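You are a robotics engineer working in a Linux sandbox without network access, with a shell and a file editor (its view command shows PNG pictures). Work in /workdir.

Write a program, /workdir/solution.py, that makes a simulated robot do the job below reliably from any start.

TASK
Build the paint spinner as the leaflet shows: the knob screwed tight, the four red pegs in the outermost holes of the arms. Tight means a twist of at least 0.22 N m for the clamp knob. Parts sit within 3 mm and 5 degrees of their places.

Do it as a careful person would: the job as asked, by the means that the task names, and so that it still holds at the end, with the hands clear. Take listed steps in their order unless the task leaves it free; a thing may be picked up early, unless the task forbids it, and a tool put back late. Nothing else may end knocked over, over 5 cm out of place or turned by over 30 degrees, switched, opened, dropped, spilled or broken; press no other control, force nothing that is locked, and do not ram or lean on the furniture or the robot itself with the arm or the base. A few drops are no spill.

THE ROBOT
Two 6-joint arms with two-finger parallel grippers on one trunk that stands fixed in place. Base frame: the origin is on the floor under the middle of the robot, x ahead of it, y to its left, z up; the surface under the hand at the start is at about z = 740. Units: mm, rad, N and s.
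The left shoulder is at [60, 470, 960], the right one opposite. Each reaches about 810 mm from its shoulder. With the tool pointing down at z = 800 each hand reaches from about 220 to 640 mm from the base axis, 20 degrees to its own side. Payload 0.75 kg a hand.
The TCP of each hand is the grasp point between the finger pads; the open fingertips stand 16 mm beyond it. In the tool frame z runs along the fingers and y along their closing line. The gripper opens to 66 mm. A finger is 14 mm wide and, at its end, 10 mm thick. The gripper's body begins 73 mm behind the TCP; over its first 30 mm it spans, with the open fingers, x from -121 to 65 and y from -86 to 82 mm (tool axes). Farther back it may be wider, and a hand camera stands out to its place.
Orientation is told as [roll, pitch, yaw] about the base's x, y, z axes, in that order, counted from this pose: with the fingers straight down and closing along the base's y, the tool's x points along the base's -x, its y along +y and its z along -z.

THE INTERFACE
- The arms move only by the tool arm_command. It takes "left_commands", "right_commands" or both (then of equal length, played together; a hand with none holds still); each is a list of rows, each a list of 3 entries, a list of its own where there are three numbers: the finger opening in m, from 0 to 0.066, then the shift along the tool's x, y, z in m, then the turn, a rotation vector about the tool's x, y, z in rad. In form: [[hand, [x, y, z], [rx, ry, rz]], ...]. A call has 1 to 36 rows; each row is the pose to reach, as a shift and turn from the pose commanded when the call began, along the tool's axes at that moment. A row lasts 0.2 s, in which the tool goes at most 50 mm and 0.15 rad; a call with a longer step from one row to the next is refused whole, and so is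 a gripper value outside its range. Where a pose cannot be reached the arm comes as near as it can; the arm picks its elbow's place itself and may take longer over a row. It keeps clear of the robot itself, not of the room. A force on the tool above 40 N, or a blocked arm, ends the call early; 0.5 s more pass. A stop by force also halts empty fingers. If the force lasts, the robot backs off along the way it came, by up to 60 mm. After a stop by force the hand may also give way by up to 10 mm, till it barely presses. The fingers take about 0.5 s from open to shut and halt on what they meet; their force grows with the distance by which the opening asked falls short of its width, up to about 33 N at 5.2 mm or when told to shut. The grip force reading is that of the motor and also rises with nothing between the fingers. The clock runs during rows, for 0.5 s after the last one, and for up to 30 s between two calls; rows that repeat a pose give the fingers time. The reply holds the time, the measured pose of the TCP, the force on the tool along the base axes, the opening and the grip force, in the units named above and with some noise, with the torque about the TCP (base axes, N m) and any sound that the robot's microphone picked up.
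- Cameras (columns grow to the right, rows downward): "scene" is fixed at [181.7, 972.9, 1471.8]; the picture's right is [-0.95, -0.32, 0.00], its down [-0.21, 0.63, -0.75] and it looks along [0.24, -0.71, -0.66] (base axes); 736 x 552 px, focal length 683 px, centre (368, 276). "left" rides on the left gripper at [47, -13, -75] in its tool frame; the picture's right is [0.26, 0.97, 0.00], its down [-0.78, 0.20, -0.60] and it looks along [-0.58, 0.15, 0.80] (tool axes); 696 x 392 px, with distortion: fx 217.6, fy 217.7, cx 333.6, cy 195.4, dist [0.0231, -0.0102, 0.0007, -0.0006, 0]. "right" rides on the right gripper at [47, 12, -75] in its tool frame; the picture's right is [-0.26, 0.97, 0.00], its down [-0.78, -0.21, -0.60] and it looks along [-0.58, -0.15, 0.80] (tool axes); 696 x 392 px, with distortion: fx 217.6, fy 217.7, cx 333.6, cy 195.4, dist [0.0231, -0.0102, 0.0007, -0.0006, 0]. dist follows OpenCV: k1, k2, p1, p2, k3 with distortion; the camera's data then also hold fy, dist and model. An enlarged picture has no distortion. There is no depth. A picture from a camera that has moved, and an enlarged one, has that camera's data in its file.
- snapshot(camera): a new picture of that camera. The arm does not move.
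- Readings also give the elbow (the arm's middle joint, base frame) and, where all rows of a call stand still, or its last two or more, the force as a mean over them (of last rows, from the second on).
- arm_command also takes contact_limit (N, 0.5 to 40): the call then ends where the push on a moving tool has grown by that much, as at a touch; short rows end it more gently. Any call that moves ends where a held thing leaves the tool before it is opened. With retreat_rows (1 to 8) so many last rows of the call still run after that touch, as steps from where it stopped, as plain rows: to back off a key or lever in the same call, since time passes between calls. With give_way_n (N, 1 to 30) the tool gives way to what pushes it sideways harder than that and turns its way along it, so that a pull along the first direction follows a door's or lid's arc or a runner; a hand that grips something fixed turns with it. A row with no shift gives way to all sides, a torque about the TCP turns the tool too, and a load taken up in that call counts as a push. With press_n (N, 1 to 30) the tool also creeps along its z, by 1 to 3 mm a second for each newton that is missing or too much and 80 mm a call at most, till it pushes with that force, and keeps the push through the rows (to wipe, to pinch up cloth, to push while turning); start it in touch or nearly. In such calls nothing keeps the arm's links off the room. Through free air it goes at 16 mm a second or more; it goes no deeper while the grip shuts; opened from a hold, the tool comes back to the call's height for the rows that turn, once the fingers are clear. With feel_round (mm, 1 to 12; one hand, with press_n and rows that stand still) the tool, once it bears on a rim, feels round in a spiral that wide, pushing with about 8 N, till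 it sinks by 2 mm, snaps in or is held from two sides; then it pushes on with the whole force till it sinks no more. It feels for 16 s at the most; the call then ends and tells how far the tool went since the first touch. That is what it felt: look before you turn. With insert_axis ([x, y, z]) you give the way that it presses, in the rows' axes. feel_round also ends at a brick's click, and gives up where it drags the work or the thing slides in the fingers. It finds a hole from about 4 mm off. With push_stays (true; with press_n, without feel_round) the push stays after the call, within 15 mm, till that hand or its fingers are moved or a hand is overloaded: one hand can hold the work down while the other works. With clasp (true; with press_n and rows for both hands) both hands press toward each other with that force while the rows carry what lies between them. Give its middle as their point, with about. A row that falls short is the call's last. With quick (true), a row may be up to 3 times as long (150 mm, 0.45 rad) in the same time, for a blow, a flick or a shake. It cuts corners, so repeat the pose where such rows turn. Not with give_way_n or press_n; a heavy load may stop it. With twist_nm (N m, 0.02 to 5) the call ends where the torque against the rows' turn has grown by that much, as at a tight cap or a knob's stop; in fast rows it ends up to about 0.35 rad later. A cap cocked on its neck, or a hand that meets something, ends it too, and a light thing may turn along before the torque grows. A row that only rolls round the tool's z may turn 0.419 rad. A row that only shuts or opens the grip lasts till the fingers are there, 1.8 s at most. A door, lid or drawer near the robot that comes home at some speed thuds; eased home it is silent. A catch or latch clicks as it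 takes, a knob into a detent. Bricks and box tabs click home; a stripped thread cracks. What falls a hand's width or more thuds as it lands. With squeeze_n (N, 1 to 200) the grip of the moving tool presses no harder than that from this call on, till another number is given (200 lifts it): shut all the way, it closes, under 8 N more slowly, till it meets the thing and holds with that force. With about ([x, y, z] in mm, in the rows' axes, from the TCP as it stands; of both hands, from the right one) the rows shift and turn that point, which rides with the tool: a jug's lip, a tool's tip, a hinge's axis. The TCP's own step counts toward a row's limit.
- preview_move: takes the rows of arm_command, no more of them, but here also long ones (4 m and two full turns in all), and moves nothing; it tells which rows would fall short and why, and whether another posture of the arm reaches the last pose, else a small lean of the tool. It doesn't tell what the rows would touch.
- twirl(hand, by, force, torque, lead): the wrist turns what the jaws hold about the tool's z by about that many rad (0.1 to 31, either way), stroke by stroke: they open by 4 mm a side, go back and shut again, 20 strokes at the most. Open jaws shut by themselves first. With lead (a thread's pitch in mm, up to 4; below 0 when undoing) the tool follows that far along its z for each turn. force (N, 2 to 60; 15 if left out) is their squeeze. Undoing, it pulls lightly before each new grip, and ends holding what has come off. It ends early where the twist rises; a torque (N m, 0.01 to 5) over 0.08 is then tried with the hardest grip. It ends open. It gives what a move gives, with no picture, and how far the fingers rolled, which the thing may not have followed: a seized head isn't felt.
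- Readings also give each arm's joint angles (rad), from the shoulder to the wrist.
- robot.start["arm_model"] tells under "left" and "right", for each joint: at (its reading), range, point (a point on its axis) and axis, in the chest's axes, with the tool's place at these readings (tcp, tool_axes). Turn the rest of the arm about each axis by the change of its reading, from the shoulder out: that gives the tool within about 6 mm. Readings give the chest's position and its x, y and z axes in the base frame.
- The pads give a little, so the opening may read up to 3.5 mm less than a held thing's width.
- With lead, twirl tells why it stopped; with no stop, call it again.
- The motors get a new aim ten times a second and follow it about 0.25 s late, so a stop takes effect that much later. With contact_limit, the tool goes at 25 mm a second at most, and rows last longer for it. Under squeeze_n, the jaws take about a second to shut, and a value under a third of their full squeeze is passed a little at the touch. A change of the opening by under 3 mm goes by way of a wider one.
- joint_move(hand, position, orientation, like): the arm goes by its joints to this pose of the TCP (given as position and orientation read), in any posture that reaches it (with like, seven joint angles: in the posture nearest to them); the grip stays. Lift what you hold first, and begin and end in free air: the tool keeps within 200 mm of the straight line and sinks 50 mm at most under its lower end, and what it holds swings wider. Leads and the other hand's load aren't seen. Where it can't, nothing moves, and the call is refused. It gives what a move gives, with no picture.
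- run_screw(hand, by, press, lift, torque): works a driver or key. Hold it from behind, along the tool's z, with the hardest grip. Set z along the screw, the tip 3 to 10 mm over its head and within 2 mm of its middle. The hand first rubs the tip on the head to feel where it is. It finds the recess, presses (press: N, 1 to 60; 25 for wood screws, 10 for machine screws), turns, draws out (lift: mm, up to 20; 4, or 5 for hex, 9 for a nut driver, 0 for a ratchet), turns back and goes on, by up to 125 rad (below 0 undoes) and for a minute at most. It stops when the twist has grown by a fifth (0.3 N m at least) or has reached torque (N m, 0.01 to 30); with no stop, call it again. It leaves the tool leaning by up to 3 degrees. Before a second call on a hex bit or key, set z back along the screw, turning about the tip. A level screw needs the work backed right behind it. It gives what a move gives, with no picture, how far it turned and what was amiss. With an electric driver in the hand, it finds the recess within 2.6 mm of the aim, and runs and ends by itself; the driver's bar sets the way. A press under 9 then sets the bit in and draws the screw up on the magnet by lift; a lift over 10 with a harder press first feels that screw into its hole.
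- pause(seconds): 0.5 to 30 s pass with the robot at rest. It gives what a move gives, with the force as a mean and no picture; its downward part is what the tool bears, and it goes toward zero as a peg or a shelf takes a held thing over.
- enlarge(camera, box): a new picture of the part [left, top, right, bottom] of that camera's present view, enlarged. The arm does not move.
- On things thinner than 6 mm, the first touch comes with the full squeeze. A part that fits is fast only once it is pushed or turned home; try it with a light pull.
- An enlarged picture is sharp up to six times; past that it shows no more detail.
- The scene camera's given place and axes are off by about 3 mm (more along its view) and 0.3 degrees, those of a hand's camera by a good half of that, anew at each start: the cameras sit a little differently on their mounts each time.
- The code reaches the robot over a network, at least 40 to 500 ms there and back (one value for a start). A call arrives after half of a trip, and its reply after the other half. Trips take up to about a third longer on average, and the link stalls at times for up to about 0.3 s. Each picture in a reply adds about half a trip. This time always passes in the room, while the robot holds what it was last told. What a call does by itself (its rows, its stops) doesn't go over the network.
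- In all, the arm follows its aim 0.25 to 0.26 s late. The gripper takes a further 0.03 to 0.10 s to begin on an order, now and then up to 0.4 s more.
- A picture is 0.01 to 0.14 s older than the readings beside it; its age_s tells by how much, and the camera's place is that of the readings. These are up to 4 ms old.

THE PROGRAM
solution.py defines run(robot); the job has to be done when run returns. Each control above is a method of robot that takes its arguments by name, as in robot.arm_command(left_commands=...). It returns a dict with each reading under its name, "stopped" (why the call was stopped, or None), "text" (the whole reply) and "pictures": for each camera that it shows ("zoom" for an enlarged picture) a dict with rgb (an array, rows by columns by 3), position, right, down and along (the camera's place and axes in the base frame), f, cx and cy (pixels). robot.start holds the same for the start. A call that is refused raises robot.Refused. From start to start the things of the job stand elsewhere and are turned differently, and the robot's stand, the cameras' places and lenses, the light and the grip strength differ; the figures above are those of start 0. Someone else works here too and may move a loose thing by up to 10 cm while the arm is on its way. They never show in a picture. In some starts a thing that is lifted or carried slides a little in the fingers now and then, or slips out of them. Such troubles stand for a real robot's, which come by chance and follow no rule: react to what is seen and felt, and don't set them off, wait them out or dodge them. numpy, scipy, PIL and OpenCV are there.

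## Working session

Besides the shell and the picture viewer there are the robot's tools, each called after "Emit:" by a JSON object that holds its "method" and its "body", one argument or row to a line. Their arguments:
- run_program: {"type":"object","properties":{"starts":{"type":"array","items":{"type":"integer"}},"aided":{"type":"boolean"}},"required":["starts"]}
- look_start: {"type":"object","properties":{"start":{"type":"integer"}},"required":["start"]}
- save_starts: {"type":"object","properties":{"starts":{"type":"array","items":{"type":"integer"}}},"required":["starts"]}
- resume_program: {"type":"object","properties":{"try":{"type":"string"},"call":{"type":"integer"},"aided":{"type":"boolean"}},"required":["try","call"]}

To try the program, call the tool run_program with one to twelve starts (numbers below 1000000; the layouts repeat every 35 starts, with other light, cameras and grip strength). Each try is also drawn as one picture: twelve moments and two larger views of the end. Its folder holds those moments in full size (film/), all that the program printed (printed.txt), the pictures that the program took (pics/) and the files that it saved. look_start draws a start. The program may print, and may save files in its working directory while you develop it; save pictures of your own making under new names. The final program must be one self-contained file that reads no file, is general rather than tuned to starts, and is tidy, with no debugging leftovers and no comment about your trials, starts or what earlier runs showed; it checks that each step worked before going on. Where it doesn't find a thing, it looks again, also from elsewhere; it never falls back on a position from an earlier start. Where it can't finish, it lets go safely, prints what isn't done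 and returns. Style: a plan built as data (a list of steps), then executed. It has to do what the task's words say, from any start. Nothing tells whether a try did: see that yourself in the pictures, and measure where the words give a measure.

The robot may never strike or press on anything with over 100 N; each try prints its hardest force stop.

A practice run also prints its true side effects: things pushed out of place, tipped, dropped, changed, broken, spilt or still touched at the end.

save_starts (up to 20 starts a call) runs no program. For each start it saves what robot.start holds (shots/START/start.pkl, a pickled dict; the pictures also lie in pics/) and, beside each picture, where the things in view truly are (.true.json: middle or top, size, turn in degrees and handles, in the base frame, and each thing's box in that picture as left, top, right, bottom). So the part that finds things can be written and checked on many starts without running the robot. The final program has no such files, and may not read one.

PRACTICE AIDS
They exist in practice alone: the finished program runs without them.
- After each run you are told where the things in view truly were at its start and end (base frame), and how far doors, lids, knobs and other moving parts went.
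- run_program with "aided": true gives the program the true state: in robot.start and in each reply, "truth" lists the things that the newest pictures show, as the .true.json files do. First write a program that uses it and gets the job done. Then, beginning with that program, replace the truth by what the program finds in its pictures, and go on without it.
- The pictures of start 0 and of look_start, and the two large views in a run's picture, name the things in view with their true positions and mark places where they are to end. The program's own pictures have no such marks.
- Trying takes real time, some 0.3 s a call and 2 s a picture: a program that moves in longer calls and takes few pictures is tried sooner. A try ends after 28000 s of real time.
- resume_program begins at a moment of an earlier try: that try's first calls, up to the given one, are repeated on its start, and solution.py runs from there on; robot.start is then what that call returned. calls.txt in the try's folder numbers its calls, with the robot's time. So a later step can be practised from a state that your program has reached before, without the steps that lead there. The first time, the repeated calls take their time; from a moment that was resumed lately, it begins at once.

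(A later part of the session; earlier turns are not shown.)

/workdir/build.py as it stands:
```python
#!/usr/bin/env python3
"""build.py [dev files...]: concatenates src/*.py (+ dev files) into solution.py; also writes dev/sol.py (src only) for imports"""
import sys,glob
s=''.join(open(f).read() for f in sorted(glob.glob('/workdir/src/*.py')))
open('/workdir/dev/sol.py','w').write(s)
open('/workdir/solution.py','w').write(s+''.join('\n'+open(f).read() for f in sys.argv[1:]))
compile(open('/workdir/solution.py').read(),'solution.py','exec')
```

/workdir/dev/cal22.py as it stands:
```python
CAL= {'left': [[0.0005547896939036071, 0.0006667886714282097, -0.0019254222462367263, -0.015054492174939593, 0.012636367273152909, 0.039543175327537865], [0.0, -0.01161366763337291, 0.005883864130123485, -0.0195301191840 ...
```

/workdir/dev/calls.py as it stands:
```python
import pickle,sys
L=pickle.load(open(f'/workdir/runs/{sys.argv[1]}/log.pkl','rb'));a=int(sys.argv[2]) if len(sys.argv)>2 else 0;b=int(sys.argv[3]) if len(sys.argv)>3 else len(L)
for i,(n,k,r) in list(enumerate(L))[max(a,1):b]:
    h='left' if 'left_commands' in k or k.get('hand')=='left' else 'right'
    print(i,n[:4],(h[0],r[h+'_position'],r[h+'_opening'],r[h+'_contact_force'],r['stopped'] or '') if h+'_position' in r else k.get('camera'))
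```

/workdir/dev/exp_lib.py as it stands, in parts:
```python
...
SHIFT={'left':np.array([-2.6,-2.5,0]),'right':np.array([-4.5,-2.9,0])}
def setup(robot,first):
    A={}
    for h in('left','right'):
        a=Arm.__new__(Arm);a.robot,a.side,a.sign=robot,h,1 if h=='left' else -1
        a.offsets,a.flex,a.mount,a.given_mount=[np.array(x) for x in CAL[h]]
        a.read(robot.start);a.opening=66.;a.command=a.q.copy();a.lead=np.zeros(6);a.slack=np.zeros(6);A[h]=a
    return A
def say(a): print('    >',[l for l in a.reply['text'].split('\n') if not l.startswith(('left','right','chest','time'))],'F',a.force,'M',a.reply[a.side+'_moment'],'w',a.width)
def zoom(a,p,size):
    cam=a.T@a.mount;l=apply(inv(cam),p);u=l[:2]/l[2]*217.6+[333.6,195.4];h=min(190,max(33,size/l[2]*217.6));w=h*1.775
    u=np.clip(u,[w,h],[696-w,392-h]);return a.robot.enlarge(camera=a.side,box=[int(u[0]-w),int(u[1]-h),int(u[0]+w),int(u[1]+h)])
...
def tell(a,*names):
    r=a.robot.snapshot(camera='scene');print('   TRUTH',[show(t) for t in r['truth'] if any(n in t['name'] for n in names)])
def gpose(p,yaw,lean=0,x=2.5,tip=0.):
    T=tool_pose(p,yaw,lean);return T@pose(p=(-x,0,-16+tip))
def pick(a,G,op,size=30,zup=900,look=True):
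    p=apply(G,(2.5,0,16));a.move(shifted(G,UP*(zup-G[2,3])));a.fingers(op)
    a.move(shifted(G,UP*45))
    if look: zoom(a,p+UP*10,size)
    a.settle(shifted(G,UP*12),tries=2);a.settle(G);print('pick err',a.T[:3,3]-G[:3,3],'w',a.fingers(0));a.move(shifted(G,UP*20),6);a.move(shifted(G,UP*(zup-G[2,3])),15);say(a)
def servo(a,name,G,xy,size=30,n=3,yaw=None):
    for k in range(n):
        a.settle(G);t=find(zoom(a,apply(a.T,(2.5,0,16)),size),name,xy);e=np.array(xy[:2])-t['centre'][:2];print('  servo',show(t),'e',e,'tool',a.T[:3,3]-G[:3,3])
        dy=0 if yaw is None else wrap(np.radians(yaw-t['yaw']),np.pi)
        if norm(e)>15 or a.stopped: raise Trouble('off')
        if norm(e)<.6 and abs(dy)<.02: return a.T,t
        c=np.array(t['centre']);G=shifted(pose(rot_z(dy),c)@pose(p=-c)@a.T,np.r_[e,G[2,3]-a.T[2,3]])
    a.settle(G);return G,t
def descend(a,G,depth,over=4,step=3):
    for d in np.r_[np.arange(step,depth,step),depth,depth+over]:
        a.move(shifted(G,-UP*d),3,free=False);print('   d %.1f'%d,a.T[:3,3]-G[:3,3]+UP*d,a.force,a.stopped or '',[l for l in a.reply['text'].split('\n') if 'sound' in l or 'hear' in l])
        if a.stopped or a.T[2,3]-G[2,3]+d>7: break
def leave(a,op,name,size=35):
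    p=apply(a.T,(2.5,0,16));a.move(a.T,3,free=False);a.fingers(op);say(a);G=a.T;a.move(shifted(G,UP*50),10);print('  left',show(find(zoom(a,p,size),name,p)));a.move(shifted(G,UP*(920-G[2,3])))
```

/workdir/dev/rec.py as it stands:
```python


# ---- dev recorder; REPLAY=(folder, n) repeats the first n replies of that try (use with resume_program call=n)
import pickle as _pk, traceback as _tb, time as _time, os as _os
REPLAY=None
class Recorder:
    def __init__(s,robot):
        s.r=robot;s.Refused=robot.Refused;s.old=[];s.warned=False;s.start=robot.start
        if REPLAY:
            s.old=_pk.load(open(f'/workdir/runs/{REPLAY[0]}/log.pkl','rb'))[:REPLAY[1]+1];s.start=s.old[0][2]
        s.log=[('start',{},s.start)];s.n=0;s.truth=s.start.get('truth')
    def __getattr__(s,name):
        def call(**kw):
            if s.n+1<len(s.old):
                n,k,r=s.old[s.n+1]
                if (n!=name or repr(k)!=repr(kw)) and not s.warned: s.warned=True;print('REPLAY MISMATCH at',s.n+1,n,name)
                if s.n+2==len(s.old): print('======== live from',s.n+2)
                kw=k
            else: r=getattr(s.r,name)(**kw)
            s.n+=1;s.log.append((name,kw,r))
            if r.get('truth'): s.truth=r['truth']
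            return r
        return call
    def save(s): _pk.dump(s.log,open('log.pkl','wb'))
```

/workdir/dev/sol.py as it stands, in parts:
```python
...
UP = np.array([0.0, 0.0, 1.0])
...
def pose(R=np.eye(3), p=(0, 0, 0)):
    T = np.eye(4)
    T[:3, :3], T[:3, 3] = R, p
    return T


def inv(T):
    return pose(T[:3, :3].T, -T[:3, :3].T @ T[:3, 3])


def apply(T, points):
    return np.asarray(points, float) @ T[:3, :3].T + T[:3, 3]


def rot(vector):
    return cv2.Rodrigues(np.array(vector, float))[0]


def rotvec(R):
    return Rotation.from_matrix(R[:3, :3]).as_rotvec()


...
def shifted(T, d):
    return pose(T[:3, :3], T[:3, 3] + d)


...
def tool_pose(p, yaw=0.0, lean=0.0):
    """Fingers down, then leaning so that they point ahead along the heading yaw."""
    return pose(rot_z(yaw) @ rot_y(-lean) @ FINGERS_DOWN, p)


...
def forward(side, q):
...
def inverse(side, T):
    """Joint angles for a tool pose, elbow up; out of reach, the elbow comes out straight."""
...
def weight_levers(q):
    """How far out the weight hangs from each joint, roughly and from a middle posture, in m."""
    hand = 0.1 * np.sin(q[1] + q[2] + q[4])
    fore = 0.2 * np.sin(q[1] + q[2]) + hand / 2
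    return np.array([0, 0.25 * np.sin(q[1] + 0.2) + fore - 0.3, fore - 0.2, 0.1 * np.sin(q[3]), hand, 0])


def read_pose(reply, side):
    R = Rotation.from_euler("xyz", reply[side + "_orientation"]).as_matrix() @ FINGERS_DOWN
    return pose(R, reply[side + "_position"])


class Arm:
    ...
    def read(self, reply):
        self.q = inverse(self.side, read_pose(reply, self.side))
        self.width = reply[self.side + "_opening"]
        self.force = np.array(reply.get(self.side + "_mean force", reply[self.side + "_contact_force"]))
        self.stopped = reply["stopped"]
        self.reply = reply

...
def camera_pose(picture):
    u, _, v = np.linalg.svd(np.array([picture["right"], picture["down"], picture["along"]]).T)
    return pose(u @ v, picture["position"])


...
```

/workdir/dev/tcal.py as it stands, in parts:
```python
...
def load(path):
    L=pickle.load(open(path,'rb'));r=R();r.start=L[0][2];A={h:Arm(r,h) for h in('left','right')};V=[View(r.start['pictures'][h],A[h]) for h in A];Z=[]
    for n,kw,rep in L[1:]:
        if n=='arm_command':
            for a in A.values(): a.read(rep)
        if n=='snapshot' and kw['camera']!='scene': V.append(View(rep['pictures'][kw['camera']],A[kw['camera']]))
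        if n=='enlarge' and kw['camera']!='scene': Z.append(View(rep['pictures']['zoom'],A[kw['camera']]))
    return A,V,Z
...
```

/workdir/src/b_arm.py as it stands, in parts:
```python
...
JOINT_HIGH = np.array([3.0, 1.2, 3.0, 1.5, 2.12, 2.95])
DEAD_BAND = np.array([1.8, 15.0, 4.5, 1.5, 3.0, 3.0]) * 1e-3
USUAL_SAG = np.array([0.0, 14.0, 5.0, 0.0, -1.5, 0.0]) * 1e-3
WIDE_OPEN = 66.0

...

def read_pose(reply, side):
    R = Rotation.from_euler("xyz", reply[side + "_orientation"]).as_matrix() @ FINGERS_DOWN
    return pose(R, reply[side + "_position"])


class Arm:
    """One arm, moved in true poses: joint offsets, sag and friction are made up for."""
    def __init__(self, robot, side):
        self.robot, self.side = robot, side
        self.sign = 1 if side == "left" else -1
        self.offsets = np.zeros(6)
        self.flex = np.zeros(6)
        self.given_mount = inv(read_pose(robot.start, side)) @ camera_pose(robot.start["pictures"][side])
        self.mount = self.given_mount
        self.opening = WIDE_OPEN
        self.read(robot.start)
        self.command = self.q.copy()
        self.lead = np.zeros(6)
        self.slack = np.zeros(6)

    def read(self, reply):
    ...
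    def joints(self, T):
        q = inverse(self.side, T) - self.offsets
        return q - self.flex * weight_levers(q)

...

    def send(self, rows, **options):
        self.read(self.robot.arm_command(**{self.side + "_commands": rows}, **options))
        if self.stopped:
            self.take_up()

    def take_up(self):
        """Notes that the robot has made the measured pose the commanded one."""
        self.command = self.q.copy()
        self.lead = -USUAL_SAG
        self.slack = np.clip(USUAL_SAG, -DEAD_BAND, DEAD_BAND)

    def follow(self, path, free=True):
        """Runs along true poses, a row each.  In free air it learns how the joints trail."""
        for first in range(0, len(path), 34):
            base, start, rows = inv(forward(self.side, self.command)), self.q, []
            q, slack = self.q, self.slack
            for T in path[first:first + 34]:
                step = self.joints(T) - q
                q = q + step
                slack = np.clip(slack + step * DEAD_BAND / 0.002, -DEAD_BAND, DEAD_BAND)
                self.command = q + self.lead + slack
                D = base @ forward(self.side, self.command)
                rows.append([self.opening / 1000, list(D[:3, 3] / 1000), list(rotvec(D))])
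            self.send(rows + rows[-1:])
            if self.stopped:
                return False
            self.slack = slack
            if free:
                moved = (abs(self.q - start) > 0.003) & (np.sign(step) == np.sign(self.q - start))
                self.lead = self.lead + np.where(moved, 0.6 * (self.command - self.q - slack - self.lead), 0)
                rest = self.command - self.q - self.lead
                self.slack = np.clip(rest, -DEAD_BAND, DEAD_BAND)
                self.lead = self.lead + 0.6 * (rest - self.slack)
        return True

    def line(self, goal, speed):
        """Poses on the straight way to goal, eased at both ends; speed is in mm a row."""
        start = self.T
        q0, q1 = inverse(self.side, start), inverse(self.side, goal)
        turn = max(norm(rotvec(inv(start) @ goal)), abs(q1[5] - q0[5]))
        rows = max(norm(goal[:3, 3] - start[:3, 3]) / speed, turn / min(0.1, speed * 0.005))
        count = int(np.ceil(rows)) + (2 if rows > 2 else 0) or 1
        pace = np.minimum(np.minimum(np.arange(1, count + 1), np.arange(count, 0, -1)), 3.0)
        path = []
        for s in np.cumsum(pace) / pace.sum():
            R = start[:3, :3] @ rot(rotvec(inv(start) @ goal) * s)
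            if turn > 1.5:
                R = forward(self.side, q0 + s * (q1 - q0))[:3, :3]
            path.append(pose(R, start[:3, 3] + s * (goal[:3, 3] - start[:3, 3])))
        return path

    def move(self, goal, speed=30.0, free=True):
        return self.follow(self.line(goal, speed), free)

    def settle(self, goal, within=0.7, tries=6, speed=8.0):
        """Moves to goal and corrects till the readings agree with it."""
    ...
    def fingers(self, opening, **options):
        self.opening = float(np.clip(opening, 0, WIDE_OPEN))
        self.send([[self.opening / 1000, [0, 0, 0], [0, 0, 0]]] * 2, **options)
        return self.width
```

```bash
cd /workdir
cat > dev/jt.py <<'E'
import sys;sys.path.insert(0,'dev')
from sol import *
import pickle
np.set_printoptions(precision=1,suppress=True,linewidth=200)
def series(run,h):
    L=pickle.load(open(f'runs/{run}/log.pkl','rb'));C=read_pose(L[0][2],h);q=inverse(h,C);o=[]
    for i,(n,k,r) in enumerate(L):
        if n=='arm_command' and h+'_commands' in k:
            rows=k[h+'_commands'];cs=[inverse(h,C)]+[inverse(h,C@pose(rot(w[2]),np.array(w[1])*1000)) for w in rows];C=forward(h,cs[-1]);q1=inverse(h,read_pose(r,h))
            o.append((i,np.array(cs),q,q1,r));q=q1
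            if r['stopped']: C=forward(h,q)
    return o
if __name__=='__main__':
    for i,cs,q0,q1,r in series(sys.argv[1],sys.argv[2]):
        if int(sys.argv[3])<=i<int(sys.argv[4]): print(i,len(cs)-1,'dcmd',(cs[-1]-cs[0])*1e3,'dq',(q1-q0)*1e3,'lag',(cs[-1]-q1)*1e3)
E
python3 dev/jt.py 014_start22 left 112 156 | sed 's/  */ /g'
```

```text
112 3 dcmd [ 0.2 7.5 2.4 -0.2 -10. 0.9] dq [ 0.3 11.8 -2.1 -0.4 -5.7 0.4] lag [ 1.2 9.4 7.6 11.3 -6.5 -2.3]
113 3 dcmd [-0. 7.7 2.3 0.1 -9.9 0.3] dq [-0.1 8.6 0.9 0.1 -9.5 -0.3] lag [ 1.2 8.5 8.9 11.4 -6.9 -1.7]
114 3 dcmd [ 0. 7.8 2.1 0.1 -9.8 0.7] dq [ 0.2 8.8 1.7 -0.1 -8.5 0.1] lag [ 1.1 7.5 9.3 11.5 -8.2 -1.1]
115 3 dcmd [-0.1 7.9 1.9 0.2 -9.8 0.5] dq [ -0.1 5.2 3. 0.5 -12.4 6.4] lag [ 1.1 10.1 8.2 11.1 -5.6 -7. ]
116 3 dcmd [ 0. 8. 1.7 -0.2 -9.7 -3.8] dq [ 1.2 5.7 2.1 -2.4 -8.1 2.6] lag [ -0.1 12.3 7.7 13.3 -7.2 -13.3]
117 3 dcmd [-1.1 8.1 1.6 0.3 -9.6 -0. ] dq [-0.1 -0.2 1.3 0.4 -4. -0.3] lag [ -1.1 20.6 8. 13.2 -12.8 -13. ]
118 2 dcmd [ 1.2 -10.4 -4.5 -1.7 13.5 8.4] dq [ 0. -0.2 -0. -0. 0.2 0. ] lag [ 0. 10.3 3.6 11.5 0.5 -4.7]
119 2 dcmd [0. 0. 0. 0. 0. 0.] dq [-0.7 -0.5 1. 2.8 -2.3 -2.4] lag [ 0.7 10.9 2.6 8.7 2.8 -2.2]
120 8 dcmd [ -0.7 -121.9 -43.3 2.2 130.3 -0.9] dq [ 0.1 -81.4 -34.7 0.1 134.3 2.2] lag [ -0.1 -29.7 -6. 10.9 -1.2 -5.4]
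122 6 dcmd [ -0.2 -105.4 -98.4 -1.3 190.2 -0.6] dq [ 1.8 -107.2 -92.5 0. 181.7 -0. ] lag [ -2.2 -28. -11.9 9.6 7.3 -5.9]
123 17 dcmd [-483.6 389.3 -552. -5.2 195. 919.5] dq [-483.6 352.1 -556.3 3.7 199.6 910.9] lag [-2.2 9.3 -7.7 0.6 2.7 2.6]
124 2 dcmd [0. 0. 0. 0. 0. 0.] dq [-0.2 0.8 -1.8 -0. 1. -0.1] lag [-2.1 8.5 -5.9 0.6 1.7 2.8]
125 6 dcmd [ 0.3 91.6 129.6 -4.7 -212.2 1.9] dq [ -0.8 88.2 118.9 -1.9 -207.2 5.2] lag [-0.9 11.9 4.8 -2.2 -3.3 -0.6]
127 8 dcmd [ 2.1 53.9 23.4 -3.6 -71.4 -7.1] dq [ 0.6 58.8 15.2 -2.8 -64.6 -6.6] lag [ 0.6 7. 13. -3. -10.1 -1. ]
128 2 dcmd [ 1. -32.6 7.5 -1.9 -5.9 7.7] dq [ 0.1 -2.4 10.5 -0.7 -7.4 0.2] lag [ 1.5 -23.3 10. -4.2 -8.6 6.5]
129 3 dcmd [ 0.4 49.3 2.3 -1.5 -23.5 2.2] dq [ -0.2 12.1 10.1 1.2 -33.7 5.8] lag [ 2. 13.9 2.2 -6.9 1.6 2.8]
130 2 dcmd [ 0.4 5.4 -14. -2.2 12.2 -5.6] dq [ 0.8 10.3 -7.9 -7.2 13.4 2. ] lag [ 1.6 9. -3.9 -2. 0.4 -4.8]
131 2 dcmd [ -0.4 -32.3 -0.4 5.1 -7.7 -3.2] dq [ 0.4 -0.1 -4.2 4.6 1.4 -6.5] lag [ 0.8 -23.3 -0.1 -1.5 -8.6 -1.5]
132 2 dcmd [-1.1 -2.3 11.2 -2. -2.7 5.8] dq [ 0.5 -3.1 4.4 -3.3 -6.9 1.8] lag [ -0.8 -22.5 6.7 -0.1 -4.5 2.5]
133 2 dcmd [0. 0. 0. 0. 0. 0.] dq [ 0.1 0.5 -1.4 0.2 6.6 0.1] lag [ -0.9 -23. 8.1 -0.3 -11.1 2.4]
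134 7 dcmd [ -2.1 -34.1 -16. 2.6 47.5 1.1] dq [ -0.3 -15.9 -3.4 2. 33.4 3.2] lag [ -2.7 -41.2 -4.5 0.3 3. 0.3]
135 11 dcmd [ -0.5 -138.9 -136.8 -0. 259.9 -6.9] dq [ -1.7 -132.9 -147.7 1.3 270.7 -4.9] lag [ -1.4 -47.1 6.4 -1. -7.8 -1.7]
136 22 dcmd [ 487.3 -355.8 583.6 -2.3 -233.1 -915.3] dq [ 484. -373.3 588.3 -12. -237.5 -908.3] lag [ 1.8 -29.6 1.7 8.7 -3.5 -8.6]
137 13 dcmd [ 0.5 138.6 80.9 7.3 -181.7 -4.9] dq [ 2.5 101.7 77.3 3.1 -180.8 -4.8] lag [-0.3 7.2 5.4 13. -4.4 -8.8]
138 2 dcmd [-3.6 11.1 -0.5 6.4 3.9 -0.9] dq [-1.5 9.8 3.4 8.7 -5.5 -6.2] lag [-2.4 8.6 1.5 10.6 5. -3.4]
139 2 dcmd [-0.3 2.9 -8.6 -2. 5.4 9.1] dq [-1.4 6.3 -0.3 0.4 11.1 1.5] lag [-1.3 5.1 -6.8 8.3 -0.7 4.1]
140 2 dcmd [ 1.7 -24.3 -2. -1.7 -8.4 2.2] dq [ 1. 1.2 -2.1 -1.6 -6.4 10.8] lag [ -0.6 -20.4 -6.7 8.2 -2.7 -4.5]
141 2 dcmd [ -0.3 -7.4 -0.7 0.2 5.8 -10.3] dq [-0. -0. -1.1 0.1 0.2 -5.1] lag [ -0.9 -27.8 -6.2 8.3 2.9 -9.7]
142 2 dcmd [-0.3 -2.4 -0. -0. 1.9 -1.8] dq [-0.6 -2.5 1. 0.2 -0.4 -0.7] lag [ -0.6 -27.6 -7.2 8. 5.2 -10.8]
144 2 dcmd [-2.6 -3.2 10.5 0. -0.3 -0.8] dq [-0. -2.3 2.8 0.1 -0.5 -7.1] lag [ -3.2 -28.6 0.5 7.9 5.4 -4.6]
145 2 dcmd [-0.9 -0.9 0.9 -0.1 0.7 9.4] dq [-1.7 -2.4 4.2 -0.2 -0.9 5.4] lag [ -2.4 -27.2 -2.8 8.1 7. -0.5]
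146 2 dcmd [ 0.7 7. -10.3 0.1 1.2 0.3] dq [ 0.4 0.3 -3.6 -0.5 7.3 1.7] lag [ -2.2 -20.5 -9.4 8.7 0.9 -2. ]
147 2 dcmd [-0. 4.6 -0.2 1. -9.2 -3.5] dq [-0.2 -1.1 0.8 1. -8.7 -0.8] lag [ -2. -14.8 -10.5 8.6 0.4 -4.6]
149 3 dcmd [ 0. 23.7 11.8 0. -11.8 -0. ] dq [-1.3 -0.6 -0.4 -0.3 -6. -2.2] lag [-0.7 9.6 1.7 9. -5.3 -2.4]
150 6 dcmd [ 1.2 7. 4.5 0.3 -10.3 3.3] dq [ -0.4 7.6 4.8 0.7 -17.3 -1. ] lag [1. 9. 1.4 8.5 1.7 1.9]
151 6 dcmd [ 1.6 7.1 3.1 -0.3 -10.3 0.8] dq [ 1.5 4.4 6.5 -3.8 -11.2 12.5] lag [ 1.1 11.8 -2. 12.1 2.6 -9.8]
152 6 dcmd [ 0. 7.3 3. 2.3 -10.2 -6. ] dq [ 0.6 8.9 0.8 5.2 -9.3 -10.5] lag [ 0.6 10.1 0.2 9.3 1.7 -5.3]
153 6 dcmd [ -0.2 7.4 2.8 -1.3 -10.1 1.9] dq [ 0.4 0.6 1.3 -2.2 -4.1 1.6] lag [-0. 16.8 1.7 10.2 -4.4 -5. ]
154 2 dcmd [ 0.6 -14.8 -2.8 -0.5 3.4 0.4] dq [-0.3 2.3 -1. 0.8 2.8 -0.7] lag [ 0.9 -0.3 -0.1 8.9 -3.7 -3.9]
155 2 dcmd [0. 0. 0. 0. 0. 0.] dq [ 0.6 -0.6 0. 0.4 -3.4 2.4] lag [ 0.3 0.4 -0.1 8.6 -0.3 -6.3]
```

```bash
cd /workdir && cat > tmp/j2.py <<'E'
import sys;sys.path.insert(0,'dev')
from jt import *
L=pickle.load(open('runs/013_start22/log.pkl','rb'))
Q=np.array([inverse('right',read_pose(r,'right')) for n,k,r in L[3:] if n=='arm_command']);print('idle right',((Q-Q[0])*1e3)[:8])
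# left: reading vs following picture
L=pickle.load(open('runs/014_start22/log.pkl','rb'));M=np.array(eval(open('dev/cal22.py').read()[4:])['left'][3]);D=[]
for i,(n,k,r) in enumerate(L):
    if n=='enlarge': D.append(inverse('left',camera_pose(r['pictures']['zoom'])@inv(M))-inverse('left',read_pose(L[i-1][2],'left')))
print('after call',np.std(D,0)*1e3)
Z=[(q1-q0) for run in('014_start22','011_start22') for i,cs,q0,q1,r in series(run,'left') if abs(cs[-1]-cs[0]).max()<1e-4];print('still rows',len(Z),np.std(Z,0)*1e3)
# lag by direction
S=[s for run,h in[('014_start22','left')]+[(f'010_start{k}',h) for k in(0,1,2,4,6,14,17,22) for h in('left','right')] for s in series(run,h)]
for j in range(6):
    X=np.array([(np.sign(q1[j]-q0[j]),*weight_levers(q1)[[j]],q1[j],(cs[-1]-q1)[j]) for i,cs,q0,q1,r in S if abs(q1[j]-q0[j])>.02 and np.sign(cs[-2][j]-cs[max(0,len(cs)-5)][j])==np.sign(q1[j]-q0[j])])
    A=np.c_[np.ones(len(X)),X[:,0],X[:,1],X[:,0]*X[:,1]];c=np.linalg.lstsq(A,X[:,3]*1e3,rcond=None)[0];print(j+1,len(X),'const,band,lever,band*lever',c,'res',np.std(A@c-X[:,3]*1e3).round(1))
E
python3 tmp/j2.py
```

```text
idle right [[ 0.   0.   0.   0.   0.   0. ]
 [ 1.8  1.4  4.7  3.6 -0.9 -2.9]
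 [ 1.3  3.3  4.   2.6  1.4 -3.3]
 [ 1.7  2.5  5.2  2.7 -1.3 -2.4]
 [ 1.6  4.   5.5  3.5  0.1 -3.6]
 [ 2.4  3.9  4.6  1.2 -1.8 -0.4]
 [ 2.7  4.2  5.6  3.3 -2.5 -2.1]
 [ 3.2  5.8  5.6  5.  -2.3 -4.1]]
after call [0.8 1.1 2.2 1.  2.7 1.5]
still rows 17 [0.9 0.8 1.3 3.6 4.1 5.4]
1 142 const,band,lever,band*lever [-0.9 -2.7  0.   0. ] res 9.6
2 154 const,band,lever,band*lever [ -7.1  17.8 -45.5  44.6] res 5.0
3 137 const,band,lever,band*lever [ -3.5   5.5 -68.1 -44.7] res 4.5
4 101 const,band,lever,band*lever [  1.8  -3.1 190.6  12.3] res 12.8
5 147 const,band,lever,band*lever [   0.9    3.8 -136.3  -90.5] res 3.8
6 154 const,band,lever,band*lever [-1.4  3.8  0.   0. ] res 12.6
```

```bash
cd /workdir && python3 - <<'E'
s=open('src/b_arm.py').read()
a=s.index("    def send(self");b=s.index("    def line(self")
s=s[:a]+'''    def send(self, rows, **options):
        self.read(self.robot.arm_command(**{self.side + "_commands": rows}, **options))
        self.command = self.command @ pose(rot(rows[-1][2]), 1000 * np.array(rows[-1][1]))
        if self.stopped:
            self.take_up()

    def take_up(self):
        """Notes that the robot has made the measured pose the commanded one."""
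        self.command = forward(self.side, self.q)

    def follow(self, path, free=True):
        """Runs along true poses, a row each.  In free air it learns how the joints trail."""
        for first in range(0, len(path), 34):
            start = q = self.q
            lag, way, rows = inverse(self.side, self.command) - q, np.zeros(6), []
            for T in path[first:first + 34]:
                step = self.joints(T) - q
                q = q + step
                way = np.clip(way + step / 0.002, -1, 1)
                wanted = usual_lag(q, np.sign(step)) + np.where(step > 0, *self.extra_lag)
                lag = lag + (wanted - lag) * np.minimum(abs(step) / 0.002, 1)
                D = inv(self.command) @ forward(self.side, q + lag)
                rows.append([self.opening / 1000, list(D[:3, 3] / 1000), list(rotvec(D))])
            self.send(rows + rows[-1:])
            if self.stopped:
                return False
            if abs(self.q - start).max() > 0.3:
                self.extra_lag *= 0.5
            elif free:
                learnt = LAG_GAIN * np.clip(q - self.q, -0.012, 0.012)
                self.extra_lag += [learnt * np.clip(way, 0.25, 1), learnt * np.clip(-way, 0.25, 1)]
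        return True

'''+s[b:]
s=s.replace("""        self.command = self.q.copy()
        self.lead = np.zeros(6)
        self.slack = np.zeros(6)
""","""        self.take_up()
        self.extra_lag = np.zeros((2, 6))
""")
s=s.replace("""DEAD_BAND = np.array([1.8, 15.0, 4.5, 1.5, 3.0, 3.0]) * 1e-3
USUAL_SAG = np.array([0.0, 14.0, 5.0, 0.0, -1.5, 0.0]) * 1e-3
""","""LAG_GAIN = np.array([0.5, 0.6, 0.45, 0.45, 0.35, 0.35])
""")
s=s.replace("def read_pose(",'''def usual_lag(q, way):
    """By how much the joints trail their command, from weight and friction, when moving that way."""
    levers = weight_levers(q)
    sag = np.array([0, 7.0, 3.5, 0, 0, 0]) + np.array([0, 45, 68, 0, 136, 0]) * levers
    friction = np.array([1.5, 17.5 + 40 * levers[1], 4.5, 1.5, 3.0, 3.0])
    return (way * friction - sag) / 1000


def read_pose(''')
open('src/b_arm.py','w').write(s)
s=open('dev/rec.py').read()
s=s.replace("                kw=k\n","                for key in kw:\n                    if key.endswith('_commands') and key in k: kw[key][:]=k[key]\n                kw=k\n")
s=s.replace("if (n!=name or repr(k)!=repr(kw)) and","if (n!=name or sorted(k)!=sorted(kw)) and")
open('dev/rec.py','w').write(s)
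s=open('dev/exp_lib.py').read()
a=s.index('def setup');b=s.index('def say')
s=s[:a]+'''def setup(robot,run=None,n=0):
    A={}
    if run: robot.log=_pk.load(open(f'/workdir/runs/{run}/log.pkl','rb'))[:n+1];robot.start=robot.log[0][2]
    for h in('left','right'):
        a=Arm(robot,h);a.offsets,a.flex,a.mount,_=[np.array(x) for x in CAL[h]];A[h]=a
        for nm,k,r in robot.log[1:]:
            if h+'_position' in r: a.read(r)
            if h+'_commands' in k:
                w=k[h+'_commands'][-1];a.command=a.command@pose(rot(w[2]),1000*np.array(w[1]));a.opening=w[0]*1000
                if r['stopped']: a.take_up()
            if nm=='twirl' and k['hand']==h: a.take_up();a.opening=a.width
    return A
'''+s[b:]
s=s.replace("a.move(shifted(G,-UP*d),3,free=False)","a.move(shifted(G,-UP*d),3,free=False)")
open('dev/exp_lib.py','w').write(s)
E
cat > dev/exp_p2.py <<'E'
def run(robot):
    robot=Recorder(robot)
    try:
        A=setup(robot,'014_start22',158);L,R=A['left'],A['right'];S=SHIFT['left'];SR=SHIFT['right']
        # hub views and spin test
        for yaw in(-.6,.6): L.move(gpose(S+(418,199,850),yaw));zoom(L,np.array([418,199,818.]),40)
        G=gpose(S+(418,199,798),-.6,x=0);L.settle(shifted(G,UP*15),tries=2);L.settle(G);print(L.fingers(0));tell(L,'hub');say(L)
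        L.send([[0,[0,0,0],[0,0,.1*k]] for k in range(1,9)],twist_nm=.1);say(L);tell(L,'hub','bowl','foot')
        L.fingers(66);L.move(gpose(S+(418,199,900),-.6));tell(L,'hub');L.move(tool_pose((300,450,1000)))
        # blue arm to where the left hand reaches
        R.move(tool_pose((400,-300,950)));u=np.array([np.cos(np.radians(-16)),np.sin(np.radians(-16)),0])
        G=gpose(SR+(470,-222,743)+0*u,np.radians(-16));pick(R,G,45,110)
        G=gpose(SR+(345,-5,749),np.radians(90));R.move(shifted(G,UP*135),15);R.settle(shifted(G,UP*10));zoom(R,apply(R.T,(0,0,16)),60);descend(R,shifted(G,UP*10),10,2,5);leave(R,45,'blue',110)
        R.move(tool_pose((260,-520,1030)));tell(L,'blue','hub')
    finally: robot.save()
E
tail -1 runs/014_start22/calls.txt; ./build.py dev/rec.py dev/cal22.py dev/exp_lib.py dev/exp_p2.py
```

```text
158 268.6 s arm_command
```

```bash
cd /workdir && sed -i 's/(470,-222,743)/(470,-222,747.3)/; s/(345,-5,749)/(345,-30,749.3)/' dev/exp_p2.py && ./build.py dev/rec.py dev/cal22.py dev/exp_lib.py dev/exp_p2.py
```

```text
(no output)
```

Emit:
{"method": "resume_program", "body": {
  "try": "014_start22",
  "call": 158,
  "aided": true
}}

```text
start 22: the program ran to its end; ended at 368 s after 54 calls; force stops 0; side effects: none; picture: runs/015_start22/film.png
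truly, at the start (base frame, mm): spinner foot middle [418.0, 199.0, 777.0], turned 79.0 degrees; splash bowl middle [448.0, 453.0, 788.0], turned -88.0 degrees; ball bearing middle [292.0, 62.0, 751.0], turned 134.0 degrees; spinner hub middle [291.0, -19.0, 772.0], turned -11.0 degrees; blue spinner arm middle [470.0, -222.0, 750.0], turned 164.0 degrees; orange spinner arm middle [444.0, -16.0, 752.0], turned 87.0 degrees; carrier peg middle [358.0, 89.0, 766.0], turned -129.0 degrees; carrier peg middle [565.0, 208.0, 766.0], turned 136.0 degrees; carrier peg middle [321.0, -201.0, 766.0], turned -136.0 degrees; carrier peg middle [592.0, 96.0, 766.0], turned -140.0 degrees; clamp knob middle [271.0, -100.0, 755.0], turned 126.0 degrees; peg holder middle [551.0, -44.0, 753.0], turned -90.0 degrees; spinner board middle [448.0, 247.0, 743.0], turned -90.0 degrees
truly, at the end (base frame, mm): spinner foot middle [418.0, 199.0, 777.0], turned 79.0 degrees; splash bowl middle [418.0, 198.0, 810.0], turned -84.0 degrees; ball bearing middle [418.0, 199.0, 787.0], turned 51.0 degrees; spinner hub middle [487.0, 168.0, 793.0], turned 65.0 degrees; blue spinner arm middle [466.0, -235.0, 749.0], turned 164.0 degrees; orange spinner arm middle [444.0, -16.0, 752.0], turned 87.0 degrees; carrier peg middle [300.0, 300.0, 766.0], turned -130.0 degrees; carrier peg middle [565.0, 208.0, 766.0], turned 136.0 degrees; carrier peg middle [321.0, -201.0, 766.0], turned -136.0 degrees; carrier peg middle [592.0, 96.0, 766.0], turned -140.0 degrees; clamp knob middle [271.0, -100.0, 755.0], turned 126.0 degrees; teal t-shirt middle [300.0, -595.0, 762.0]; spinner board middle [448.0, 247.0, 743.0], turned -90.0 degrees
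11.3
   TRUTH [('spinner hub', [487.0, 168.0, 793.0], 65.0, 128, [758.0, 828.0])]
    > [] F [-2.  1. -4.] M [-0.09, -0.15, 0.02] w 11.3
    > ['stopped in row 3 (left hand): the torque grew by the amount asked; the commanded pose is now the measured one'] F [ 1.8 -2.2  4.5] M [0.08, 0.14, 0.0] w 11.3
   TRUTH [('spinner foot', [418.0, 199.0, 777.0], 79.0, 0, [746.0, 808.0]), ('splash bowl', [418.0, 198.0, 810.0], -84.0, 0, [768.0, 852.0]), ('spinner hub', [487.0, 168.0, 793.0], 65.0, 128, [758.0, 828.0])]
   TRUTH [('spinner hub', [487.0, 168.0, 793.0], 65.0, 128, [758.0, 828.0])]
pick err [ 0.2 -1.1  0.5] w 0.0
    > [] F [-0.4  0.5 -3.6] M [0.12, -0.15, 0.0] w 0.0
   d 5.0 [-0.4 -0.5 -1.1] [0.9 1.3 1.6]  []
   d 10.0 [ 0.6 -1.1 -0.1] [-1.6 -4.4  1.4]  []
   d 12.0 [ 1.6  1.4 -0.3] [-4.6 -5.7  1.2]  []
    > [] F [-1.4 -2.1  1.6] M [-0.12, 0.06, -0.01] w 45.3
  left ('blue spinner arm', [466.0, -235.0, 749.0], 164.0, 5, [740.0, 758.0])
   TRUTH [('spinner hub', [487.0, 168.0, 793.0], 65.0, 128, [758.0, 828.0]), ('blue spinner arm', [466.0, -235.0, 749.0], 164.0, 5, [740.0, 758.0])]
```

```bash
cd /workdir && python3 dev/calls.py 015_start22 153 172; python3 - <<'E'
import pickle,cv2,numpy as np
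L=pickle.load(open('/workdir/runs/015_start22/log.pkl','rb'))
ims=[]
for i,(n,k,r) in enumerate(L):
    if n=='enlarge' and 108<i<165: print(i,[(t['name'],t['centre'],t['tilt']) for t in r['truth'] if 'hub' in t['name']]);ims.append(r['pictures']['zoom']['rgb'][:385,:690,::-1])
ims=ims[-6:];cv2.imwrite('/workdir/tmp/a.png',np.vstack([np.hstack(ims[i:i+2]) for i in(0,2,4)]))
E
```

```text
153 arm_ ('l', [421.5, 194.1, 828.5], 46.4, [-2.1, 2.6, 6.0], '')
154 arm_ ('l', [421.1, 194.4, 827.7], 46.4, [-4.2, 3.9, -1.4], '')
155 arm_ ('l', [421.9, 194.2, 828.0], 65.7, [-1.7, 1.4, -0.4], '')
156 arm_ ('l', [423.4, 194.4, 878.6], 65.7, [0.2, 0.2, -2.1], '')
157 enla left
158 arm_ ('l', [423.2, 195.5, 919.3], 65.7, [-0.4, 1.5, -4.1], '')
159 arm_ ('l', [420.7, 191.5, 867.7], 65.5, [2.2, 0.1, 2.4], '')
160 enla left
161 arm_ ('l', [419.5, 198.0, 864.6], 65.5, [5.6, -4.0, -2.2], '')
162 enla left
163 arm_ ('l', [417.2, 196.6, 827.9], 65.5, [0.7, -1.2, 2.0], '')
164 arm_ ('l', [417.0, 196.7, 828.6], 65.5, [-4.0, 4.5, -0.1], '')
165 arm_ ('l', [417.6, 196.1, 814.4], 65.5, [0.1, -0.4, 2.0], '')
166 arm_ ('l', [418.0, 196.7, 812.9], 65.5, [2.1, -1.0, 2.5], '')
167 arm_ ('l', [416.3, 197.9, 811.6], 65.5, [6.4, -5.0, -1.4], '')
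168 arm_ ('l', [416.5, 197.8, 812.2], 65.5, [-1.9, 0.7, -4.0], '')
169 arm_ ('l', [417.1, 197.8, 812.6], 65.5, [0.9, -0.5, -3.0], '')
170 arm_ ('l', [418.1, 197.3, 813.9], 65.5, [-0.4, -0.3, -3.2], '')
171 arm_ ('l', [417.9, 196.3, 815.3], 11.3, [-1.5, 0.6, -4.8], '')
121 [('spinner hub', [291.0, -19.0, 772.0], 0)]
126 [('spinner hub', [291.0, -19.0, 772.0], 0)]
143 [('spinner hub', [419.0, 199.0, 839.0], 0)]
148 [('spinner hub', [418.0, 199.0, 840.0], 0)]
157 [('spinner hub', [418.0, 198.0, 812.0], 0)]
160 [('spinner hub', [487.0, 168.0, 793.0], 128)]
162 [('spinner hub', [487.0, 168.0, 793.0], 128)]
```

View /workdir/tmp/a.png

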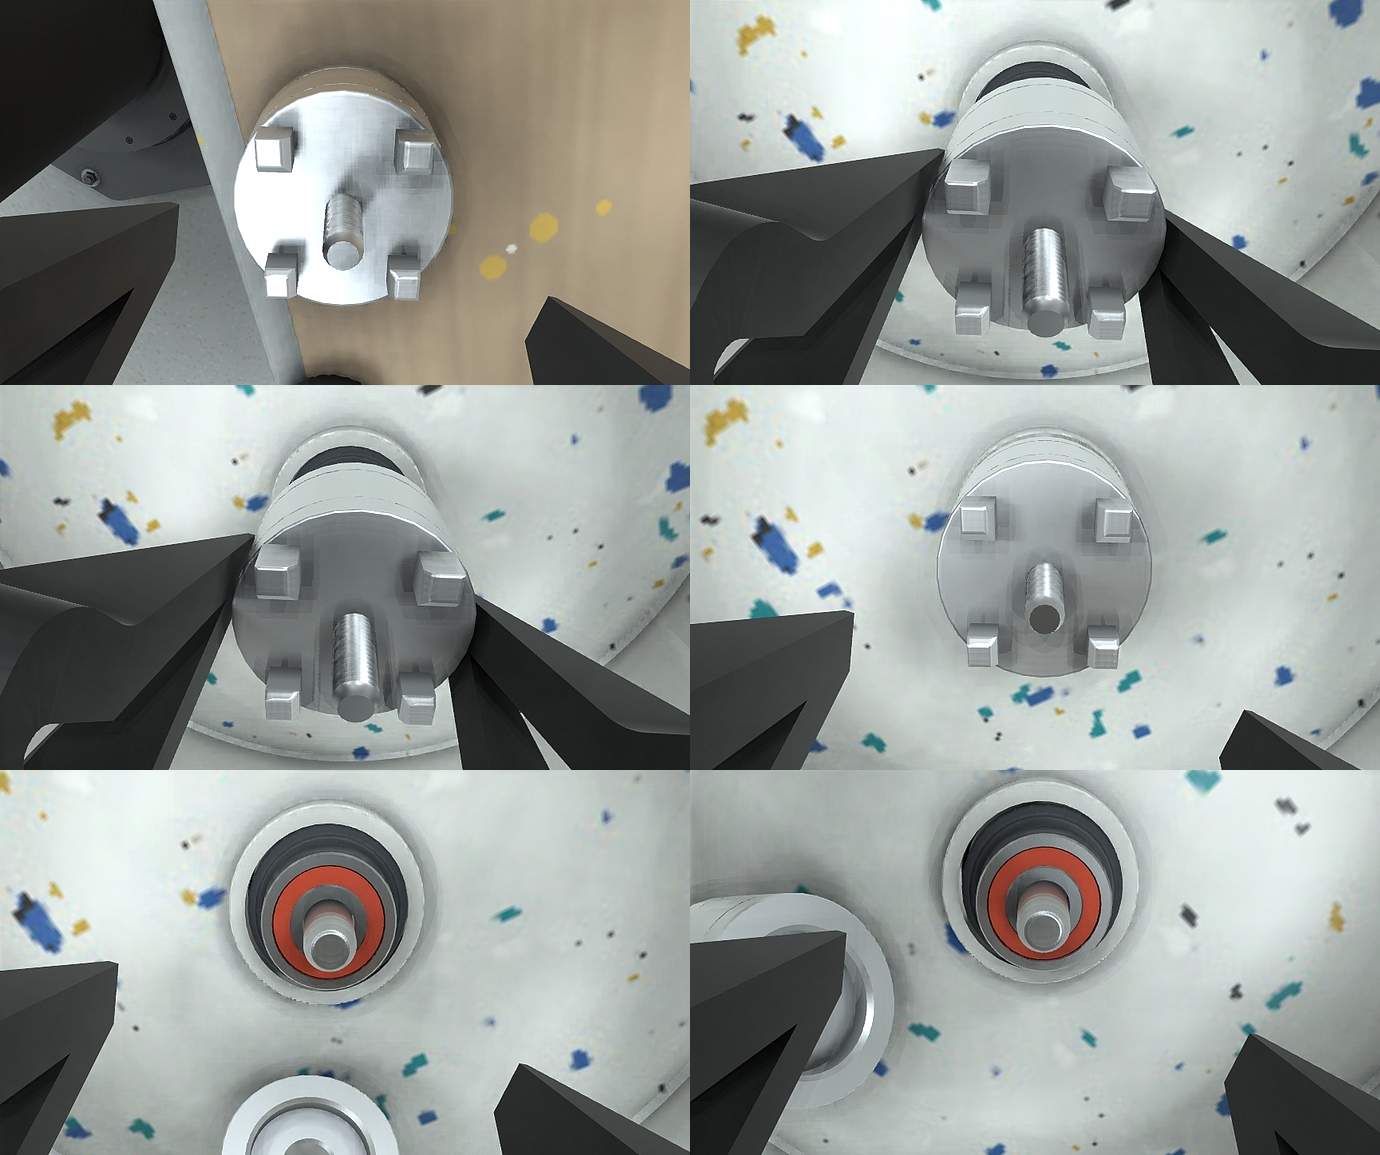

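```bash
cd /workdir && python3 - <<'E'
import pickle,numpy as np
L=pickle.load(open('/workdir/runs/015_start22/log.pkl','rb'))
np.set_printoptions(precision=3,suppress=True)
for i in (158,159): print(L[i][2]['text'][:900]);print(np.array([np.r_[w[0],w[1],w[2]] for w in L[i][1]['left_commands']]))
E
sed -n 156,162p runs/015_start22/calls.txt
```

```text
time_s: 268.6
left_position: [423.2, 195.5, 919.3]
left_orientation: [0.016, -0.03, -0.565]
left_contact_force: [-0.4, 1.5, -4.1]
left_moment: [-0.1, -0.06, 0.01]
left_opening: 65.7
left_grasp_force: 0.0
left_joint angles: [0.654, 0.379, 0.0, 1.525, -0.019, 1.21, 0.096]
left_elbow: [193.9, 369.5, 1217.2]
right_position: [262.7, -512.3, 1029.5]
right_orientation: [0.075, -0.037, -0.039]
right_contact_force: [0.2, -0.1, -0.2]
right_moment: [-0.03, 0.01, -0.02]
right_opening: 66.1
right_grasp_force: 0.0
right_joint angles: [-0.284, -0.515, 0.0, 2.159, 0.082, 1.482, -0.255]
right_elbow: [-29.7, -444.0, 1249.6]
left joints allow a turn about the tool's z of: [3.142, -2.967]
chest position: [-0.2, -0.0, 960.0]
chest axes: [[1.0, 0.0, 0.0], [0.0, 1.0, 0.0], [0.0, 0.0, 1.0]]
[[ 0.066 -0.001 -0.    -0.021 -0.001 -0.001 -0.002]
 [ 0.066 -0.001 -0.    -0.042 -0.002 -0.002 -0.004]
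 [ 0.066 -0.001 -0.    -0.042 -0.002 -0.002 -0.004]]
time_s: 268.7
left_position: [420.7, 191.5, 867.7]
left_orientation: [0.007, -0.016, -0.572]
left_contact_force: [2.2, 0.1, 2.4]
left_moment: [0.11, 0.09, 0.0]
left_opening: 65.5
left_grasp_force: 0.1
left_joint angles: [0.661, 0.454, 0.0, 1.587, -0.009, 1.086, 0.093]
left_elbow: [206.9, 355.0, 1203.3]
right_position: [262.7, -512.3, 1029.5]
right_orientation: [0.075, -0.037, -0.039]
right_contact_force: [0.7, 0.4, -0.1]
right_moment: [-0.01, 0.04, -0.04]
right_opening: 66.1
right_grasp_force: 0.1
right_joint angles: [-0.284, -0.515, 0.0, 2.159, 0.082, 1.482, -0.255]
right_elbow: [-29.7, -444.0, 1249.6]
left joints allow a turn about the tool's z of: [3.142, -2.967]
chest position: [-0.2, -0.0, 960.0]
chest axes: [[1.0, 0.0, 0.0], [0.0, 1.0, 0.0], [0.0, 0.0, 1.0]]
[[ 0.066  0.008 -0.003  0.048  0.006  0.054  0.002]
 [ 0.066  0.011 -0.003  0.074  0.008  0.064  0.006]
 [ 0.066  0.011 -0.003  0.074  0.008  0.064  0.006]]
156 265.2 s arm_command
157 265.6 s enlarge
158 267.2 s arm_command
159 268.7 s arm_command
160 269.1 s enlarge
161 273.4 s arm_command
162 273.8 s enlarge
```

```bash
cd /workdir && ls runs/015_start22/pics | tr '\n' ' ' | cut -c1-900; ls runs/015_start22/film | tr '\n' ' '; diff <(head -158 runs/014_start22/calls.txt) <(head -158 runs/015_start22/calls.txt) | head -8
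```

```text
197_zoom.json 197_zoom.png 199_zoom.json 199_zoom.png 210_scene.json 210_scene.png 212_scene.json 212_scene.png 215_scene.json 215_scene.png 221_zoom.json 221_zoom.png 242_zoom.json 242_zoom.png 250_zoom.json 250_zoom.png 253_scene.json 253_scene.png 
00_121s.png 01_137s.png 02_156s.png 03_174s.png 04_193s.png 05_216s.png 06_255s.png 07_284s.png 08_295s.png 09_315s.png 10_357s.png 11_368s.png 74,158c74,158
< 74 130.2 s arm_command
< 75 132.5 s arm_command
< 76 132.9 s enlarge
< 77 135.6 s arm_command
< 78 136.9 s arm_command
< 79 138.4 s arm_command
< 80 139.6 s arm_command
```

```bash
cd /workdir && python3 - <<'E'
import cv2,numpy as np,glob
f=sorted(glob.glob('/workdir/runs/015_start22/film/*.png'))[3:9];ims=[cv2.imread(x) for x in f];print(ims[0].shape)
ims=[cv2.resize(i,(520,390)) for i in ims];cv2.imwrite('/workdir/tmp/a.png',np.vstack([np.hstack(ims[:3]),np.hstack(ims[3:])]))
E
paste <(sed -n '72,76p;130,133p' runs/014_start22/calls.txt) <(sed -n '72,76p;130,133p' runs/015_start22/calls.txt)
```

```text
(400, 640, 3)
72 121.9 s arm_command	72 121.9 s arm_command
73 128.8 s arm_command	73 128.8 s arm_command
74 130.2 s arm_command	74 130.1 s arm_command
75 132.5 s arm_command	75 132.4 s arm_command
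76 132.9 s enlarge	76 132.7 s enlarge
130 221.2 s arm_command	130 219.4 s arm_command
131 222.4 s arm_command	131 220.7 s arm_command
132 223.7 s arm_command	132 222.0 s arm_command
133 225.1 s arm_command	133 223.4 s arm_command
```

View /workdir/tmp/a.png

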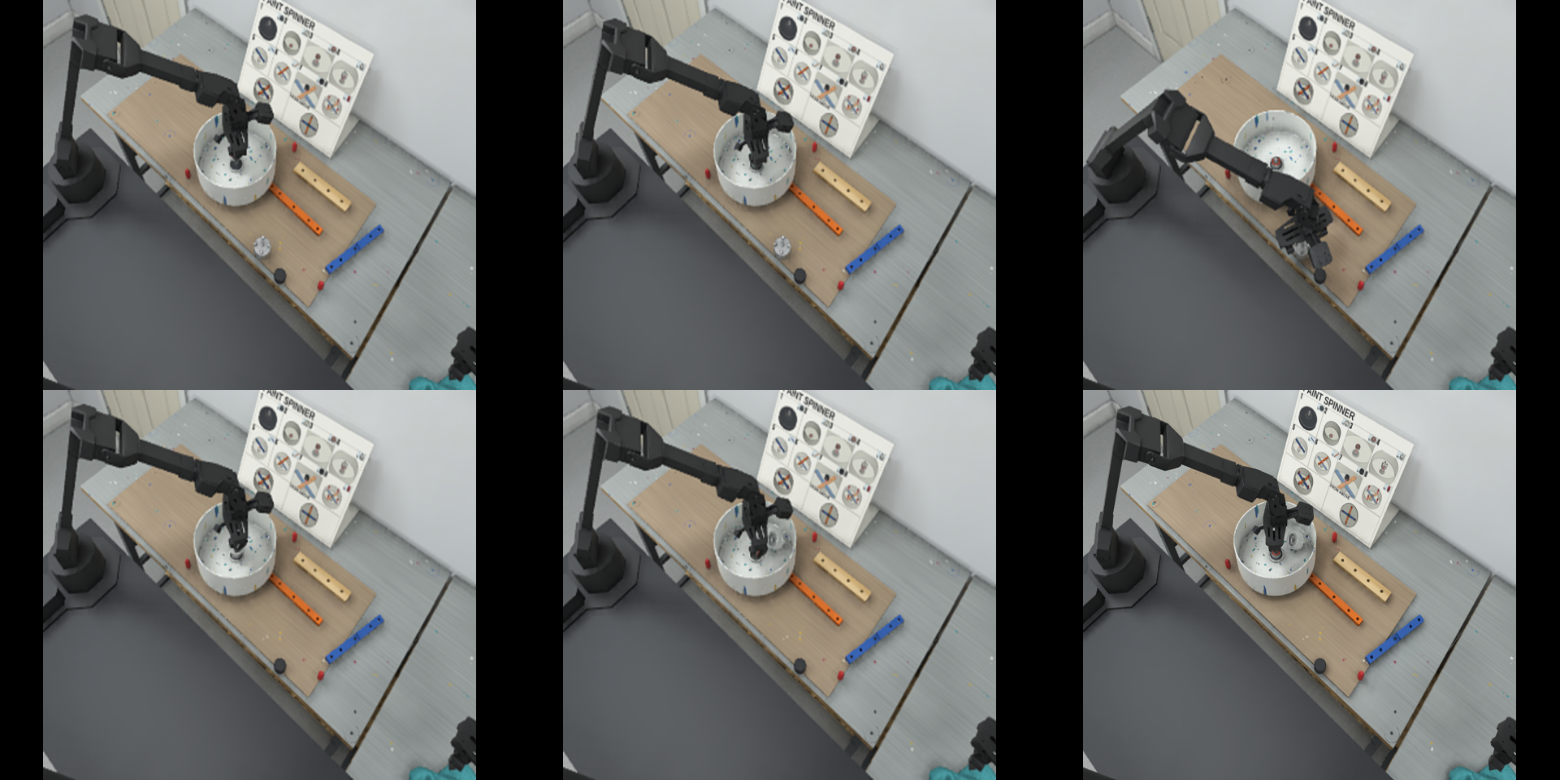

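```bash
cd /workdir
python3 - <<'E'
s=open('dev/exp_lib.py').read()
s=s.replace("    if run: robot.log=","    now=robot.start\n    if run: robot.log=")
s=s.replace("a.take_up();a.opening=a.width\n","a.take_up();a.opening=a.width\n        if run and h+'_position' in now: a.read(now)\n")
s=s.replace("a.move(shifted(G,-UP*d),3,free=False)","a.move(shifted(G,-UP*d),3,free=a.force[2]<4)")
open('dev/exp_lib.py','w').write(s)
s=open('dev/exp_p2.py').read()
s=s.replace("'014_start22',158","'014_start22',136").replace("        # hub views and spin test\n","        G=gpose(S+(418,199,758),-.6);G,t=servo(L,'hub',shifted(G,UP*68),(418,199),45,n=4);descend(L,G,t['foot_top_z'][0]-786,3,3);leave(L,66,'hub',45)\n")
s=s.replace("G=gpose(SR+(470,-222,747.3)+0*u","G=gpose(SR+(470,-222,745)+35*u").replace("(345,-30,749.3)","(345,5,747.5)").replace("np.radians(90));R.move","np.radians(90));R.move")
open('dev/exp_p2.py','w').write(s)
E
sed -i 's/(345,5,747.5)/(345,-5,747.5)/' dev/exp_p2.py; ./build.py dev/rec.py dev/cal22.py dev/exp_lib.py dev/exp_p2.py
```

```text
(no output)
```

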